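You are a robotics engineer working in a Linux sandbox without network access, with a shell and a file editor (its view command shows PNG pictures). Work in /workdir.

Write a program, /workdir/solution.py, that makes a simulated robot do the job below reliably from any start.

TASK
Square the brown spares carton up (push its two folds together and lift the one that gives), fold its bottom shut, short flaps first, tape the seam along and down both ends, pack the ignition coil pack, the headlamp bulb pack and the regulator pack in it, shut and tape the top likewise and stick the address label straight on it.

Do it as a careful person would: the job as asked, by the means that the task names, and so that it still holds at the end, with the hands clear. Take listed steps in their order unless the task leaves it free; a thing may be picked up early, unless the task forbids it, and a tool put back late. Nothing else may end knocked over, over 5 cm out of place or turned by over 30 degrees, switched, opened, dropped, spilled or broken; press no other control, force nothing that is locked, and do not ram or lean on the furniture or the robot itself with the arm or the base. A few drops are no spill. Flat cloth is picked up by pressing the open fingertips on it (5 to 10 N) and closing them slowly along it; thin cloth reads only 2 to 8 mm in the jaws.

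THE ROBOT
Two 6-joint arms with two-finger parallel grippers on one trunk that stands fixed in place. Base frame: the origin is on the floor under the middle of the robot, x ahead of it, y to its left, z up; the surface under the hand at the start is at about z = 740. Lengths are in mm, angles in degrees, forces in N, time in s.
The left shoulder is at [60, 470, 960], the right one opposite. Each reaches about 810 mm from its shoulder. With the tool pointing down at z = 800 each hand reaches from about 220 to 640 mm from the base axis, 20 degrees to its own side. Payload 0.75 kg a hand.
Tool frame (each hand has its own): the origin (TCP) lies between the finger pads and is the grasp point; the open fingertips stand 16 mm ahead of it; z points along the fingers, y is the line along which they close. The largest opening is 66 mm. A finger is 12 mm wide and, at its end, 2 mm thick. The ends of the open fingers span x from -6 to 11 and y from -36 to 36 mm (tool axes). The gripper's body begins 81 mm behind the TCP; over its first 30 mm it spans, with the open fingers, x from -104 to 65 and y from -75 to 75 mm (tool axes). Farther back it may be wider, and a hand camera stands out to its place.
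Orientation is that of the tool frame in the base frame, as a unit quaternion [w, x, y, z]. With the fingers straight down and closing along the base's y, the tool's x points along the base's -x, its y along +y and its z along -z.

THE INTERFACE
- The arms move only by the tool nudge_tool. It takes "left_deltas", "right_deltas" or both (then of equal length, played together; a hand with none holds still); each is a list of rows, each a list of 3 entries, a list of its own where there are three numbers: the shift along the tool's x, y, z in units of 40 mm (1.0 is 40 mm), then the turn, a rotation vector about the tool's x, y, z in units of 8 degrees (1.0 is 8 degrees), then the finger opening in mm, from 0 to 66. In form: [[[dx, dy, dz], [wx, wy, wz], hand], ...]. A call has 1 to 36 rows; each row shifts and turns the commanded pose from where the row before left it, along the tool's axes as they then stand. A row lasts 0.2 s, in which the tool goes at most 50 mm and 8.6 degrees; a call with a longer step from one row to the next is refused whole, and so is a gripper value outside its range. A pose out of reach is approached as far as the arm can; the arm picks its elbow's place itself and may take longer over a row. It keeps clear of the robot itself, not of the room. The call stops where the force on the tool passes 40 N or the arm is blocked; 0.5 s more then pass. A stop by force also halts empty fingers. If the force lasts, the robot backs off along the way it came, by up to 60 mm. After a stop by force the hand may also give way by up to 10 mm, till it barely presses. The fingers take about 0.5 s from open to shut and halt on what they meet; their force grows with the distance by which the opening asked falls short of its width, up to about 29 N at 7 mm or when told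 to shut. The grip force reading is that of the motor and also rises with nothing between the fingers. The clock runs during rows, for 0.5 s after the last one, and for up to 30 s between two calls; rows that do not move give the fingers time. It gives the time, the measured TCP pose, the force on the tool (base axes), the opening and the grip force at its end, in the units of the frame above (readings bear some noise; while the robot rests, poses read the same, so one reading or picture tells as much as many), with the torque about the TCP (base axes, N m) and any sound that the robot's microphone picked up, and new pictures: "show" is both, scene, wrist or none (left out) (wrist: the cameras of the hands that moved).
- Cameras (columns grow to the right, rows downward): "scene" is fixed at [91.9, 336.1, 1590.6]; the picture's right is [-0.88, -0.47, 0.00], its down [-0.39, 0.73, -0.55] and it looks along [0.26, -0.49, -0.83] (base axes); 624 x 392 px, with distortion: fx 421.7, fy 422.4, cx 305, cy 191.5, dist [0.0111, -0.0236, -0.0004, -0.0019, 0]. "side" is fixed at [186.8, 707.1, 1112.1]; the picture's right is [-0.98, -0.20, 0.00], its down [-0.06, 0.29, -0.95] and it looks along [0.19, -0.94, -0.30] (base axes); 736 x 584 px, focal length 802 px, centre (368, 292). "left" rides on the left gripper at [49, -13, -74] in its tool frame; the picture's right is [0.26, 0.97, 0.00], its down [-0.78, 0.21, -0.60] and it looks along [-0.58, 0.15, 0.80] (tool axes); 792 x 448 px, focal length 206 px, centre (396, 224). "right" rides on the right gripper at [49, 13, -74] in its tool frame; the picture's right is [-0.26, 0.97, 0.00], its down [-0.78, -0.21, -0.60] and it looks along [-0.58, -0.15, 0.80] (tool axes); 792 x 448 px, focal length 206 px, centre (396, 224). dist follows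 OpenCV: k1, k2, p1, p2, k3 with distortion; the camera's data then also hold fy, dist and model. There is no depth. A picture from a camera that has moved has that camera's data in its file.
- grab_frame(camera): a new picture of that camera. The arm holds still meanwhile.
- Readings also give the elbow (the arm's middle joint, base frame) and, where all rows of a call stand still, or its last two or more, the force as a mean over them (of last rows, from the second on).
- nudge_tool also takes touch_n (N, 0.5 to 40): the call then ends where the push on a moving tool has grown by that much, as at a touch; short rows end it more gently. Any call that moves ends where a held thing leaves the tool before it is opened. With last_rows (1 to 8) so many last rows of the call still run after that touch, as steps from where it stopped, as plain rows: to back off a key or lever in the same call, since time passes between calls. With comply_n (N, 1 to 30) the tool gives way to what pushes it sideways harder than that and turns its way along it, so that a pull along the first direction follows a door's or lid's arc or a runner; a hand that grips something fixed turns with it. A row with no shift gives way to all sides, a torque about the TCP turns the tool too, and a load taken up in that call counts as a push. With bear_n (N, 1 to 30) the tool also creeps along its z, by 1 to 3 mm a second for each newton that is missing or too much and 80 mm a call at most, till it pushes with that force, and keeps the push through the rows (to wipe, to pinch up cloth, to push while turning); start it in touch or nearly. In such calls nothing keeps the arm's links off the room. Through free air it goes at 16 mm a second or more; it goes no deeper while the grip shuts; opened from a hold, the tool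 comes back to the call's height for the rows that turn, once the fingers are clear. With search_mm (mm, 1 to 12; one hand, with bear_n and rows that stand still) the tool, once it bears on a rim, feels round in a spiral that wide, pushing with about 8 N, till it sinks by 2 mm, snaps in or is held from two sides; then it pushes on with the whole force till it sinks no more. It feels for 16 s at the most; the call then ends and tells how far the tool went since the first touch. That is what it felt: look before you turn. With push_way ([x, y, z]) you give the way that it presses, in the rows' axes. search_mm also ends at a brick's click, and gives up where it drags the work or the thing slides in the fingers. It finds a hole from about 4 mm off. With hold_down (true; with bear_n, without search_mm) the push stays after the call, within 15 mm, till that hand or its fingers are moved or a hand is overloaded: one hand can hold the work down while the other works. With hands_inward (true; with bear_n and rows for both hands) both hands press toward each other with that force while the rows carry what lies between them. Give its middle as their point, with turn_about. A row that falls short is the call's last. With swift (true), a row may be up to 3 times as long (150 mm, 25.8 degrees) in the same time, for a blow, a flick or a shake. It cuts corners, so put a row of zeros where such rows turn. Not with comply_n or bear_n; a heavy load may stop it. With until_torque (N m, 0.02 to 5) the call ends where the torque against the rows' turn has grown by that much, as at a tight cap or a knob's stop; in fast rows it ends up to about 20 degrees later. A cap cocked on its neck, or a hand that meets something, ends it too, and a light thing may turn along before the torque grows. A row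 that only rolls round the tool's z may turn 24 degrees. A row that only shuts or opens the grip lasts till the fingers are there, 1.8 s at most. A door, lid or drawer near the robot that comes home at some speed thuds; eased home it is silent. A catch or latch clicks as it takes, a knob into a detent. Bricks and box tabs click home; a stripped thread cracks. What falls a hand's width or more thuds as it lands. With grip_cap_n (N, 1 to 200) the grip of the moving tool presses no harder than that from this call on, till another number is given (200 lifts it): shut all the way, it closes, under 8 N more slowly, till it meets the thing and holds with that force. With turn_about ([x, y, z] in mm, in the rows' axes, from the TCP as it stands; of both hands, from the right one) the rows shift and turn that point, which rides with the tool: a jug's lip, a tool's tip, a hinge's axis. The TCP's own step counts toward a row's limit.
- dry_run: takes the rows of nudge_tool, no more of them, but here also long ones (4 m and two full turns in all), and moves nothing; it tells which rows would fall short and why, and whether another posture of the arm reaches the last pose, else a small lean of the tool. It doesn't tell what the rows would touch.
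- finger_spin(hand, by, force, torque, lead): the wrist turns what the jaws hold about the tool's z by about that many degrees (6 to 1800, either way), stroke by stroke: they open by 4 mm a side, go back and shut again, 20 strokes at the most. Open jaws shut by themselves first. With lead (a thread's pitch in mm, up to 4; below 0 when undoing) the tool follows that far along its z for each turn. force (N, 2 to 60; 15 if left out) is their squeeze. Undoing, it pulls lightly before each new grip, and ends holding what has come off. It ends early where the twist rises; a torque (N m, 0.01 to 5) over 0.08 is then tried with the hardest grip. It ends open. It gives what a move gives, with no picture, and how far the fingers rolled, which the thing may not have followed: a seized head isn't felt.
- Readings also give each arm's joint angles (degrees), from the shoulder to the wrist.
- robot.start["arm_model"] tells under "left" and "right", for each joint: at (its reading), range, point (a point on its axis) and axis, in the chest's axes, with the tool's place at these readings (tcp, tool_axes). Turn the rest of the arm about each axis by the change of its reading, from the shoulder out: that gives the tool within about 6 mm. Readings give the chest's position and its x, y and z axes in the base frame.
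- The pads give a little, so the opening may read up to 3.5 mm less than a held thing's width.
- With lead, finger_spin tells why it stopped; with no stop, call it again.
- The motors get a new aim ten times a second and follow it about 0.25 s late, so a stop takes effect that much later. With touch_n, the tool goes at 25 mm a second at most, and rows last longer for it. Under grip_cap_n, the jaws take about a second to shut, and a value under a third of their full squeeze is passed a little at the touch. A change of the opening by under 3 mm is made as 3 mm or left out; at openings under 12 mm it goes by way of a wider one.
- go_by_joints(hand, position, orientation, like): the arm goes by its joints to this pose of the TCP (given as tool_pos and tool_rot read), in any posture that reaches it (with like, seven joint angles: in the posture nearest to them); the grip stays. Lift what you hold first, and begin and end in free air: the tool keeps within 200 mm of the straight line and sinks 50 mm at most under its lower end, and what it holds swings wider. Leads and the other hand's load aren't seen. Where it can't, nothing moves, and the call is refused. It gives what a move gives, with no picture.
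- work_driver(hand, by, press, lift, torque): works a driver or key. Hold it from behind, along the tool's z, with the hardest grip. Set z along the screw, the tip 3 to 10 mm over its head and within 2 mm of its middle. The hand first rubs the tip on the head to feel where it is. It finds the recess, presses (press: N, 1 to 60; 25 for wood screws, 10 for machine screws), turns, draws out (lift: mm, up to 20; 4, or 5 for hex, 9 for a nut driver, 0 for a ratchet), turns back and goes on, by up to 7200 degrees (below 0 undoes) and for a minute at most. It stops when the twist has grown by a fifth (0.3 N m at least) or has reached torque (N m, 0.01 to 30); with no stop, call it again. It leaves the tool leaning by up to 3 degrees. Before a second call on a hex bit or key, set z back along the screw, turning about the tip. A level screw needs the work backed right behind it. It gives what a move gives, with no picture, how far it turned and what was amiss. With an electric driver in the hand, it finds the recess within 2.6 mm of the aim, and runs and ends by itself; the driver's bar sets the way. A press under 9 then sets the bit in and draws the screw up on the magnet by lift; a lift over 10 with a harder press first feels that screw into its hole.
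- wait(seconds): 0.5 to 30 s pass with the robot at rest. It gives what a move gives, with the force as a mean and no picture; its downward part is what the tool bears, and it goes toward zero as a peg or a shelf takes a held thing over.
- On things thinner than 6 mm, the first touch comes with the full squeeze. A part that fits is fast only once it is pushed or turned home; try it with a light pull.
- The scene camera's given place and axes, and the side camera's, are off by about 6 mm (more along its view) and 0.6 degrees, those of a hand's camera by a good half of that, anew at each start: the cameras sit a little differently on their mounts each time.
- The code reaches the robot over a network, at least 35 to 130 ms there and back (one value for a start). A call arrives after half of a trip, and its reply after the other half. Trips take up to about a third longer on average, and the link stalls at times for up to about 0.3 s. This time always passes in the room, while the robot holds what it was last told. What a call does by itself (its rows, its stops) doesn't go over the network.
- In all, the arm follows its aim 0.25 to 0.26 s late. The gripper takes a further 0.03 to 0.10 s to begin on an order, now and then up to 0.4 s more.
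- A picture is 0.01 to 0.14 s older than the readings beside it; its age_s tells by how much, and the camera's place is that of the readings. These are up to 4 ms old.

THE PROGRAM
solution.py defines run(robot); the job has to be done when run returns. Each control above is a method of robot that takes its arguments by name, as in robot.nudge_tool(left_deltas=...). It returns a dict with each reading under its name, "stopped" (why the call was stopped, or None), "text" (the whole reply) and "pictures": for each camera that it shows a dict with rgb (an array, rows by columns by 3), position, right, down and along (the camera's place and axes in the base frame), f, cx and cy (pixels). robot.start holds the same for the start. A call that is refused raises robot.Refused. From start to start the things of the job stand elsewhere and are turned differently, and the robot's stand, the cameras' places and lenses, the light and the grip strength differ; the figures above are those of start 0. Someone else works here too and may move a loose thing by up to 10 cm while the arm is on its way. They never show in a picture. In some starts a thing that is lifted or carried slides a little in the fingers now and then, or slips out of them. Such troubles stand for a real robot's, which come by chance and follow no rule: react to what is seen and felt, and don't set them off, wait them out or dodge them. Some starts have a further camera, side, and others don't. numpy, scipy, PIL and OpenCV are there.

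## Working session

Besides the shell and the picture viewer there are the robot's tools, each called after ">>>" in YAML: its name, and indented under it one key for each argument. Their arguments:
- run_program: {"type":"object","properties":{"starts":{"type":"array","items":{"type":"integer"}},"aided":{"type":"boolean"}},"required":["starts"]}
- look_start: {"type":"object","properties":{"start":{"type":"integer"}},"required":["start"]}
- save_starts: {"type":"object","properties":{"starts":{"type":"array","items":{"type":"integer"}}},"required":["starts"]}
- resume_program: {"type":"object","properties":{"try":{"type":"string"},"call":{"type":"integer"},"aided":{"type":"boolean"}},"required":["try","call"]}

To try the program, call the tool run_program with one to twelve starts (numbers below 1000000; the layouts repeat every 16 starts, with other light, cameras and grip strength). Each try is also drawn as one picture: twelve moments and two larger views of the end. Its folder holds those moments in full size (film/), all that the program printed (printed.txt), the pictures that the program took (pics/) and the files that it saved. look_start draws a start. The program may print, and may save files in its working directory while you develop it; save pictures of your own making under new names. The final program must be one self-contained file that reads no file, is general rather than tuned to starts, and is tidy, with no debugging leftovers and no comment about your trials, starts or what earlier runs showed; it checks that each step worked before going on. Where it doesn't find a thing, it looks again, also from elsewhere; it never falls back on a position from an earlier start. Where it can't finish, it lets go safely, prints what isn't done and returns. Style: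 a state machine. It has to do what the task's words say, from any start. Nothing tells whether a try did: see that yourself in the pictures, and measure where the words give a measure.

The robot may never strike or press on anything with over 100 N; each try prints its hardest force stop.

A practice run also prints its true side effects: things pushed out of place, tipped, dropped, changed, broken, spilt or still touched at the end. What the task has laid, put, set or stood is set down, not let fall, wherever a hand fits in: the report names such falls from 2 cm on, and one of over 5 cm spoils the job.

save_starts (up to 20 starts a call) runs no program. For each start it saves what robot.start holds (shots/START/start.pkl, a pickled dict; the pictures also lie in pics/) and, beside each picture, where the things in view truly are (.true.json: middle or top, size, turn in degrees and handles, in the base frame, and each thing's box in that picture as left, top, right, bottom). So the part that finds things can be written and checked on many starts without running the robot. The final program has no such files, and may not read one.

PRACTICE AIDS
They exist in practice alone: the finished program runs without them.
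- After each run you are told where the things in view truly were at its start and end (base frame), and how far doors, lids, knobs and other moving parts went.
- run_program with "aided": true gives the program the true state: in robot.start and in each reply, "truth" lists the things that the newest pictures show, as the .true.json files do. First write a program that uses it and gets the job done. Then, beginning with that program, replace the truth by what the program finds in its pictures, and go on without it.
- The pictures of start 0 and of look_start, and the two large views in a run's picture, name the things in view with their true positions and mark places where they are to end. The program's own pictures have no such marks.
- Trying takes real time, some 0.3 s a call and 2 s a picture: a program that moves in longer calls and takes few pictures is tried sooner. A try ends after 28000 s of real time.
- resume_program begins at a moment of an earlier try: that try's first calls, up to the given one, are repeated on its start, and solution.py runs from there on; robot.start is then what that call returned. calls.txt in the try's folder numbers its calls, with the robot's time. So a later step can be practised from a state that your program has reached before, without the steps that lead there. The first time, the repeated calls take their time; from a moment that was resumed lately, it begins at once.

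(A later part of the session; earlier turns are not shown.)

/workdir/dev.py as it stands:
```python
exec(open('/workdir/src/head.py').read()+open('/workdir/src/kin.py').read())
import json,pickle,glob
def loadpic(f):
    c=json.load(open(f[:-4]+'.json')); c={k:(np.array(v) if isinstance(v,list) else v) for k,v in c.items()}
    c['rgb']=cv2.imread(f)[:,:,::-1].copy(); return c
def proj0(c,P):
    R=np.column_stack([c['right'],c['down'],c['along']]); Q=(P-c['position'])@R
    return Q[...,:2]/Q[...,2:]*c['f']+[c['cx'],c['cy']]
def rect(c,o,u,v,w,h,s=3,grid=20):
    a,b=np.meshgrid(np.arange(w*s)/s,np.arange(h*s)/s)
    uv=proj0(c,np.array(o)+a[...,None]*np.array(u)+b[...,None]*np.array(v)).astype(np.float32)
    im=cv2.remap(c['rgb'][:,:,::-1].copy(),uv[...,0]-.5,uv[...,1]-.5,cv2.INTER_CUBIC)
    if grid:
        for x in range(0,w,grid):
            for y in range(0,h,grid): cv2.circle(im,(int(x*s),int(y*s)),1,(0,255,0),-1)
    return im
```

```bash
cd /workdir && ls && wc -l src/*.py && cat mk.sh
```

```text
__pycache__
b.sh
cal.pkl
cal.py
ch.py
chk.py
crop.py
d1.py
d2.py
dev.py
ed.py
exp
f1.py
fitK.py
fitf.py
fitf2.py
fitk.py
fix0.pkl
fix10.pkl
fix5.pkl
hull.py
hull2.py
k1.py
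k2.py
k3.py
k4.py
k5.py
k6.py
last.sh
lay.pkl
lay.py
lay2.py
mk.sh
mock.py
mont.py
o1.py
o10.py
o11.py
o12.py
o13.py
o14.py
o2.py
o3.py
o4.py
o5.py
o6.py
o7.py
o8.py
o9.py
ov.py
pdev.py
pics
pj.py
pv.py
reach.py
runs
shots
solution.py
src
start0
t1.py
t10.py
t11.py
t12.py
t2.py
t3.py
t4.py
t5.py
t6.py
t7.py
t8.py
t9.py
tools_show.py
top.py
two.py
up.py
v
  125 src/arms.py
  133 src/arms0.py
   36 src/base0.py
   67 src/dev.py
    3 src/devlog.py
   24 src/head.py
   60 src/j1.py
  102 src/j2.py
  125 src/j3.py
   80 src/j4.py
   40 src/j5.py
   80 src/j6.py
   40 src/j7.py
   26 src/j9.py
   38 src/kin.py
  248 src/see.py
 1227 total
#!/bin/bash
# mk.sh "until states" "patch code"
cd /workdir; cat src/{head,devlog,kin,see,arms}.py src/j?.py exp/tr.py src/dev.py > solution.py
printf 'UNTIL="%s".split()\nPATCH="""%s"""\n' "$1" "$2" >> solution.py; python3 -m py_compile solution.py
```

```bash
cd /workdir && cat src/head.py src/kin.py src/arms.py src/dev.py src/devlog.py exp/tr.py
```

```text
import numpy as np, cv2, copy, time, os, pickle
from collections import Counter
from scipy.spatial.transform import Rotation as Rot
from scipy.optimize import least_squares
np.set_printoptions(precision=1, suppress=True, linewidth=160)
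X,Y,Z=np.eye(3); O=np.zeros(3)
def q2R(q): return Rot.from_quat([q[1],q[2],q[3],q[0]]).as_matrix()
def R2q(R):
    q=Rot.from_matrix(R).as_quat(); return [q[3],q[0],q[1],q[2]]
def unit(v): v=np.asarray(v,float); return v/np.linalg.norm(v)
def V(*a): return np.array(a,float)
norm=np.linalg.norm
def capped(v,most): return v*min(1,most/(norm(v)+1e-9))
def frame(z,x):
    z=unit(z); x=np.asarray(x,float); x=unit(x-z*(x@z)); return np.column_stack([x,np.cross(z,x),z])
def rv(v): return Rot.from_rotvec(np.radians(v)).as_matrix()
def logR(R): return Rot.from_matrix(R).as_rotvec(degrees=True)
CAMP={'left':np.array([49,-13,-74.]),'right':np.array([49,13,-74.])}
CAMA={'left':np.array([[0.26,0.97,0],[-0.78,0.21,-0.6],[-0.58,0.15,0.8]]).T,'right':np.array([[-0.26,0.97,0],[-0.78,-0.21,-0.6],[-0.58,-0.15,0.8]]).T}
def look(h,campos,target,imgdown,up=25):
    z=unit(np.array(target,float)-campos); d=np.array(imgdown,float); d=unit(d-z*(d@z)); x=np.cross(d,z)
    a=np.radians(up); z2=z*np.cos(a)+d*np.sin(a); d2=np.cross(z2,x)
    U,_,W=np.linalg.svd(CAMA[h]); R=np.column_stack([x,d2,z2])@(U@W).T
    return np.array(campos,float)-R@CAMP[h],R
SIDE={'left':1,'right':-1}
def rx(a): c,s=np.cos(a),np.sin(a); return np.array([[1,0,0],[0,c,-s],[0,s,c]])
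def ry(a): c,s=np.cos(a),np.sin(a); return np.array([[c,0,s],[0,1,0],[-s,0,c]])
def rz(a): c,s=np.cos(a),np.sin(a); return np.array([[c,-s,0],[s,c,0],[0,0,1]])
def heading(deg): return rz(np.radians(deg))@X
def shoulder(h): return V(60,470*SIDE[h],960)
L1,L2,L3,A0=305.94,300.0,199.8,np.arctan2(60,300)
LO=np.array([-175,-104,2,-175,-105,-175.]);HI=np.array([175,70,178,175,126,175.])
def fk(h,q,full=False):
    s=-SIDE[h]; q=np.radians(q)
    S=np.array([60,470*SIDE[h],960.])
    R1=rz(s*q[0]); E=S+R1@ry(q[1]+A0)@[0,0,L1]
    R3=R1@ry(q[1]+q[2]); W=E+R3@[0,0,L2]
    R=R3@rz(s*q[3])@ry(q[4])@rz(s*q[5])
    p=W+R[:,2]*L3
    return (p,R,E,W) if full else (p,R)
def ik(h,p,R,flip=False):
    s=-SIDE[h]; S=np.array([60,470*SIDE[h],960.])
    W=np.asarray(p,float)-R[:,2]*L3-S
    az=np.arctan2(W[1],W[0]); r=np.hypot(W[0],W[1]); d=np.hypot(r,W[2])
    c=(d*d-L1*L1-L2*L2)/(2*L1*L2)
    if abs(c)>1: return None
    b=np.arccos(c); up=np.arctan2(r,W[2])-np.arctan2(L2*np.sin(b),L1+L2*c)
    q2=up-A0; q3=b+A0
    M=(rz(az)@ry(q2+q3)).T@R
    q5=np.arccos(np.clip(M[2,2],-1,1)); q4=np.arctan2(M[1,2],M[0,2]); q6=np.arctan2(M[2,1],-M[2,0])
    if flip: q5,q4,q6=-q5,q4-np.pi*np.sign(q4),q6-np.pi*np.sign(q6)
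    return np.degrees([s*az,q2,q3,s*q4,q5,s*q6])
def margin(q): return -99 if q is None else float(min((q-LO).min(),(HI-q).min()))
def ikn(h,p,R,near):
    a,b=ik(h,p,R),ik(h,p,R,True)
    if a is None: return None
    return min((a,b),key=lambda q:np.abs(q-near).sum())
def jac(h,q):
    p,R=fk(h,q); cols=[]
    for d in np.eye(6)*.01:
        a,B=fk(h,q+d); cols.append(np.r_[(a-p)/1000/np.radians(.01),logR(B@R.T)/.01])
    return np.array(cols).T

class Trouble(Exception):
    """A step did not go as planned."""
class Dropped(Trouble):
    """A held thing left the fingers."""
STIFF=V(105,265,220,45,45,12)
PLAY=V(.33,.55,.5,.3,.2,.35); SAG=V(0,.15,.15,0,0,0)
BODY=[(x,y,z) for y in range(-75,76,25) for x,z in((-19,-81),(19,-81),(-30,-108),(30,-108))]+[(x,y,z) for y in(-24,0,24) for x,z in(
      (56,-68),(63,-80),(-104,-105),(-85,-98),(-66,-108),(-106,-128),(34,-160),(-34,-160),(35,-230),(-35,-230))]
FINGER=np.array([(2+side*wide,thick,z) for side in(-1,0,1) for wide,thick,z in((8,2,16),(14,12,-5),(21,21,-25),(27,25,-40),(26,25,-53),(25,25,-67))])
def hull(p,R,gap=66):
    """Points on the outside of a hand."""
    finger=FINGER+Y*gap/2; return p+np.vstack([BODY,finger,finger*[1,-1,1]])@R.T
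def clearance(shape,poses):
    """Least distance between the hand, at any of the waypoints, and the shape."""
    return shape.distance(np.vstack([hull(*w[:3]) for w in poses]))
def lowest(p,R): return hull(p,R)[:,2].min()
def tilted(d,tilt,roll=180):
    """Tool axes that point down, tilted toward d; at roll 180 the camera is underneath."""
    t=np.radians(tilt); return frame(unit(d)*np.sin(t)-Z*np.cos(t),unit(d)*np.cos(t)+Z*np.sin(t))@rz(np.radians(roll))
def tip(p,R): return p-R[:,2]*16,R
def blend(A,B,k): return A@rv(logR(A.T@B)*k)
def slack(hand,poses,flip=False):
    """Least room to a joint limit along a list of poses, in degrees; below zero if out of reach."""
    q=ik(hand,*poses[0][:2],flip); least=margin(q)
    for w in poses[1:]:
        if q is None: break
        n=ikn(hand,*w[:2],q); least=min(least,margin(n) if n is None or np.abs(n-q).max()<70 else -50); q=n
    return least
def spare_reach(hand,p,R): return L1+L2-norm(p-R[:,2]*L3-shoulder(hand))
class Arms:
    """Moves both arms along waypoints (place, axes, opening, push), making up for joint zeros, friction and softness."""
    def __init__(s,robot,rig):
        s.robot,s.rig,s.now=robot,rig,robot.start
        s.gap={h:66 for h in SIDE}; s.load={h:(0,O) for h in SIDE}; s.below={h:O[None] for h in SIDE}; s.cmd,s.goal,s.way,s.push,s.trust={},{},{},{},{}
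        s.reset()
    def reset(s):
        for h in SIDE: s.cmd[h],s.goal[h],s.way[h],s.push[h],s.trust[h]=s.reading(h),s.pose(h),np.zeros(6),np.zeros(6),1.
    def reading(s,h): return V(*s.now[h+'_tool_pos']),q2R(s.now[h+'_tool_rot'])
    def raw(s,h):
        q=np.delete(s.now[h+'_joint angles'],2); n=ikn(h,*s.reading(h),q); return q if n is None else n
    def joints(s,h): return s.raw(h)+s.rig.zeros(h)[:6]
    def pose(s,h): return fk(h,s.joints(h))
    def error(s,h): return s.pose(h)[0]-s.goal[h][0]
    def opening(s,h): return s.now[h+'_finger_gap']
    def carry(s,h,weight=0,outline=O[None]):
        """Note what the hand holds: its weight and points on its outside, in the tool frame."""
        s.load[h]=weight,outline.mean(0); s.below[h]=outline
    def bend(s,h,q,push):
        weight,at=s.load[h]; total=push+np.r_[Z*weight,np.cross(fk(h,q)[1]@at/1000,Z*weight)]
        return np.degrees(jac(h,q).T@total/STIFF) if total.any() else 0
    def felt(s,h):
        """The force that the hand exerts, from how far its joints trail their command."""
        q=s.raw(h); aim=ikn(h,*s.cmd[h],q)
        if aim is None: return O
        return np.linalg.lstsq(jac(h,q)[:3].T/STIFF[:,None],np.radians(aim+SAG-PLAY*s.way[h]-q-s.bend(h,q,np.zeros(6))),rcond=None)[0]
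    def commands(s,h,path):
        q=s.joints(h); way=s.way[h]; out=[]
        for w in path:
            n=ikn(h,w[0],w[1],q)
            if margin(n)<0: raise Trouble(f'the {h} hand cannot reach {np.round(w[0])}')
            way=np.clip(way+(n-q)/.15,-1,1); q=n; push=np.r_[w[3],O][:6] if len(w)>3 else s.push[h]
            out.append(fk(h,q-s.rig.zeros(h)[:6]+PLAY*way-SAG+s.bend(h,q,push))+(w[2] if len(w)>2 else None,way,push))
        return out
    def send(s,**rows):
        s.now=s.robot.nudge_tool(**rows); why=s.now['stopped']
        if why:
            if 'left the tool' in why:
                for h in SIDE:
                    if h+'_deltas' in rows: s.cmd[h],s.goal[h],s.way[h],s.push[h]=s.reading(h),s.pose(h),np.zeros(6),np.zeros(6)
                raise Dropped(why)
            s.reset(); raise Trouble(why)
    def play(s,paths,free=SIDE):
        """Run dense paths together; hands named in free touch nothing, so what error they end with is corrected."""
        n=max(map(len,paths.values())); paths={h:v+[v[-1]]*(n-len(v)) for h,v in paths.items()}
        aims={h:s.commands(h,v) for h,v in paths.items()}
        for i in range(0,n,36):
            rows={}
            for h,v in aims.items():
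                p,R=s.cmd[h]; rows[h+'_deltas']=[]
                for w in v[i:i+36]:
                    if w[2] is not None: s.gap[h]=w[2]
                    d=capped(R.T@(w[0]-p),49); r=capped(logR(R.T@w[1]),8.5)
                    rows[h+'_deltas'].append([(d/40).tolist(),(r/8).tolist(),float(s.gap[h])]); p,R=p+R@d,R@rv(r)
                s.cmd[h],s.way[h],s.push[h],s.goal[h]=(p,R),w[3],w[4],paths[h][min(i+35,n-1)][:2]
            s.send(**rows)
        for h in paths:
            if h in free:
                p,R=s.pose(h); g=s.trust[h]; s.trust[h]=max(.35,g*.6)
                s.cmd[h]=(s.cmd[h][0]+g*capped(p-s.goal[h][0],12),rv(g*capped(logR(R@s.goal[h][1].T),3))@s.cmd[h][1])
    def line(s,h,points,step=30,turn=6,start=None):
        """Dense straight path through waypoints; an entry left out or None stays as it is."""
        p0,R0=start or s.goal[h]; f0=s.push[h]; out=[]
        for w in points:
            p1,R1,gap,f1=(tuple(w)+(None,)*3)[:4]
            p1=p0 if p1 is None else p1; R1=R0 if R1 is None else R1; f1=f0 if f1 is None else np.r_[f1,np.zeros(6-len(f1))]
            r=logR(R0.T@R1); n=max(1,int(np.ceil(max(norm(p1-p0)/step,norm(r)/turn,norm(f1-f0)/1.5))))
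            out+=[(p0+(p1-p0)*i/n,R0@rv(r*i/n),gap,f0+(f1-f0)*i/n) for i in range(1,n+1)]; p0,R0,f0=p1,R1,f1
        return out
    def arc(s,h,p,R,flip=False,start=None):
        """Path on which every joint turns evenly."""
        q0=ikn(h,*(start or s.goal[h]),s.joints(h)); q1=ik(h,p,R,flip)
        if q0 is None or margin(q1)<0: raise Trouble(f'the {h} hand cannot reach {np.round(p)}')
        n=max(2,int(np.abs(q1-q0).max()/10))
        while True:
            w=[fk(h,q0+(q1-q0)*i/n) for i in range(n+1)]
            if all(norm(a[0]-b[0])<38 and norm(logR(a[1].T@b[1]))<7 for a,b in zip(w,w[1:])): return w[1:]
            n+=1+n//8
    def over(s,h,p,R,floor,gap=None,flip=False):
        """Path to a pose that keeps the whole hand above the height floor on the way."""
        def up(p,R):
            rise=floor-min(lowest(p,R),(p+s.below[h]@R.T)[:,2].min()); p=p+Z*max(0,rise)
            return p+unit((shoulder(h)+R[:,2]*L3-p)*[1,1,0])*max(0,8-spare_reach(h,p,R))*1.2*(rise>0),R
        first=up(*s.goal[h])
        return s.line(h,[first+(None,O)]+[up(*w)+(gap,) for w in s.arc(h,*up(p,R),flip,first)]+[(p,R,gap)],40,7.5)
    def path(s,h,points,step=30,turn=6,free=SIDE): s.play({h:s.line(h,points,step,turn)},free)
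    def approach(s,step=15,**ways):
        """Stop at each waypoint of a straight way and correct the error, so as to arrive exactly."""
        for points in zip(*ways.values()):
            for h in ways: s.trust[h]=max(s.trust[h],.85)
            s.play({h:s.line(h,[w],step) for h,w in zip(ways,points)})
    def both(s,left,right,step=30,turn=6,free=SIDE): s.play({'left':s.line('left',left,step,turn),'right':s.line('right',right,step,turn)},free)
    def shift(s,h,d,step=30,free=SIDE): s.path(h,[(s.goal[h][0]+d,)],step,free=free)
    def grip(s,h,gap,cap=None,rows=1):
        s.gap[h]=gap; s.send(**{h+'_deltas':[[[0,0,0],[0,0,0],float(gap)]]*rows},**({'grip_cap_n':cap} if cap else {}))

import glob,traceback
class Proxy:
    def __init__(s,r): s.r=r; s.start=s.last=r.start; s.n=s.nt=0; s.Refused=r.Refused; s.truth={}; s.pics=0; s.note(r.start)
    def note(s,r):
        for t in r.get('truth') or []: s.truth[t['name'].replace('brown spares ','')]=dict(t,n=s.n)
    def __getattr__(s,name):
        f=getattr(s.r,name)
        def call(**k):
            r=f(**k); s.n+=1; s.note(r)
            if 't' in r: s.last=r; s.nt=s.n
            if name=='grab_frame':
                c=k['camera']; pickle.dump(dict(r['pictures'][c],truth=r.get('truth'),q={h:JOB.arms.raw(h) for h in SIDE}),open(f'p{s.n}_{c}.pkl','wb'))
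            else:
                if r['stopped']: print('  STOP',s.n,r['stopped'][:150])
                for l in r['text'].split('\n'):
                    if 'heard' in l or 'out of reach' in l or 'fell short' in l or 'falls short' in l: print('   >>',s.n,l[:160])
            return r
        return call
def _key(r): return (r['t'],*r['left_tool_pos'],*r['right_tool_pos'])
def I(v): return ' '.join(str(int(round(x))) for x in v)
def _tell(s,name=None,cams=('scene',)):
    r=s.robot; n=r.n
    if not AIDED: return
    for c in cams:
        try: pic=r.grab_frame(camera=c)['pictures'][c]
        except Exception: continue
        if name: cv2.imwrite(name+{'scene':'c','side':'i','right':'r','left':'l'}[c]+'.png',pic['rgb'][:,:,::-1])
    T={k:t for k,t in r.truth.items() if t['n']>n}; A=s.arms
    try: c,B,th=truthbox(T); o=f"c {I(c)} l {np.degrees(np.arctan2(B[1,0],B[0,0])):.0f}/{np.degrees(np.arcsin(B[2,0])):.0f} hz {B[2,2]:.2f} th {th:.0f}"
    except Exception: o='-'
    fl=lambda e:'/'.join(str(round(T[k]['now'])) if (k:=f'carton {w} {e} flap') in T else '-' for w in('front','back','left','right'))
    if 'red tape gun' in T and A.load['right'][0]:
        g=T['red tape gun']; rim=Rim(s.places['box'],s.end); p,R=A.pose('right'); d=unit(V(*g['centre'])-g['handles'][0]); G0=R@gun_in_hand(getattr(s,'held',V(20,0,0,0,0,0)))[1]
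        G=Rot.align_vectors([d,G0[:,1]],[unit(V(93.4,17,0)),Y],weights=[100,1])[0].as_matrix(); ro=V(*g['centre'])+G@V(135,-52,0)-(c+Z*50.5 if o!='-' else rim.c)
        o+=f" ro {I((ro@rim.along,ro@rim.across,ro[2]))} gt {I(logR(G0.T@G))}"
    print('   T',name or '',o,'B',fl('bottom'),'T',fl('top'),'|',*[f"{h[0]} e {I(A.error(h))} f {I(A.felt(h))} g{A.opening(h):.0f}" for h in SIDE])
Job.tell=_tell
_cal=Rig.calibrate
def _calibrate(s,views,places):
    p,sh=_cal(s,views,places); print('   cal',' '.join(f'{n}:{I(x)}' for n,x in p.items()),'|',I([100*a for n,a in sh]),'| q',I(s.fix[6:12]),',',I(s.fix[18:24])); return p,sh
Rig.calibrate=_calibrate
def run(robot):
    global JOB,AIDED
    P=Proxy(robot); JOB=job=Job(P); states={}; AIDED='truth' in robot.start or any('truth' in x for x in [robot.start])
    if robot.start['t']>0:
        best=(9,None,None)
        for f in sorted(glob.glob('/workdir/runs/*/job.pkl'))[::-1]:
            try: d=pickle.load(open(f,'rb'))
            except Exception: continue
            for k in d:
                e=np.abs(np.array(k)-_key(robot.start)).max()
                if e<best[0]-1e-6: best=(e,f,d[k])
        j,a,r,P.n,P.truth,AIDED=pickle.loads(best[2]); job.__dict__.update(j); job.arms.__dict__.update(a); job.rig.__dict__.update(r); P.nt=P.n; print('resumed',best[:2])
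        job.arms.__dict__.setdefault('below',{h:O[None] for h in SIDE}); exec(PATCH,globals())
    step=Job.step; t0=time.time()
    def hooked(s):
        s.arms.now={a:b for a,b in s.arms.now.items() if a not in('pictures','truth')}
        strip=lambda o:{a:b for a,b in o.__dict__.items() if a not in('robot','arms','rig')}
        if P.last is not robot.start: states[_key(P.last)]=pickle.dumps((strip(s),strip(s.arms),strip(s.rig),P.nt,P.truth,AIDED)); pickle.dump(states,open('job.pkl','wb'))
        print(f"== {s.state} call {P.nt} t={P.last['t']:.0f} real={time.time()-t0:.0f}")
        if s.state in UNTIL and P.last is not robot.start: s.state=None; return
        step(s)
    Job.step=hooked
    try: job.work()
    except Exception: print(*[l[:150] for l in traceback.format_exc().split('\n') if l.strip() and not set(l)<=set(' ~^')][-6:],sep='\n'); job.tell('end',('scene','side'))
    print(f"== end call {P.n} t={P.last['t']:.0f} real={time.time()-t0:.0f}")
_LOG=open('log.txt','w') if os.path.basename(os.getcwd())!='workdir' else None
_print=print
def print(*a,**k): _print(*a,**k,file=_LOG,flush=True)
def parts(th):
    c,s=np.cos(th),np.sin(th); d=V(c,s,0); n=V(s,-c,0)
    W={'front':-75*d-1.75*Y,'back':75*d+1.75*Y,'left':-110*X-1.75*n,'right':110*X+1.75*n}; P={}
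    for k,w in W.items():
        P['carton' if k=='front' else f'carton {k} wall']=w; h=50.5 if k in('front','back') else 47
        P[f'carton {k} top flap']=w+Z*h; P[f'carton {k} bottom flap']=w-Z*h
    return P
def truthbox(T):
    """centre, axes (length: to right wall, width: to back wall, height: to top), wall angle"""
    th=[t['now'] if 'back' not in n else 180-t['now'] for n,t in T.items() if n.endswith('wall')]; th=np.radians(th[0] if th else 90)
    P=parts(th); a=[];b=[]
    for n,t in T.items():
        if n in P: a.append(P[n]); b.append(t['pivot'] if 'flap' in n else t['centre'])
    a=np.array(a);b=np.array(b,float); best=None
    for sg in (1,-1):
        aa=a*[1,1,sg]; R,e=Rot.align_vectors(b-b.mean(0),aa-aa.mean(0))[:2]
        if best is None or e<best[0]-1e-6: best=(e,R.as_matrix()*[1,1,sg],b.mean(0)-R.apply(aa.mean(0)))
    return best[2],best[1],np.degrees(th)
def box(A,name=None,quiet=False):
    T={}
    for cam in ('side','scene'): A.pic(cam,name and name+cam[1]); T.update(A.truth)
    A.truth=T; c,R,th=truthbox(T)
    if not quiet: print('BOX',name,c,'l',np.round(R[:,0],2).tolist(),'h',np.round(R[:,2],2).tolist(),'th',round(th,1)); A.tell('flap')
    return c,R,th
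```

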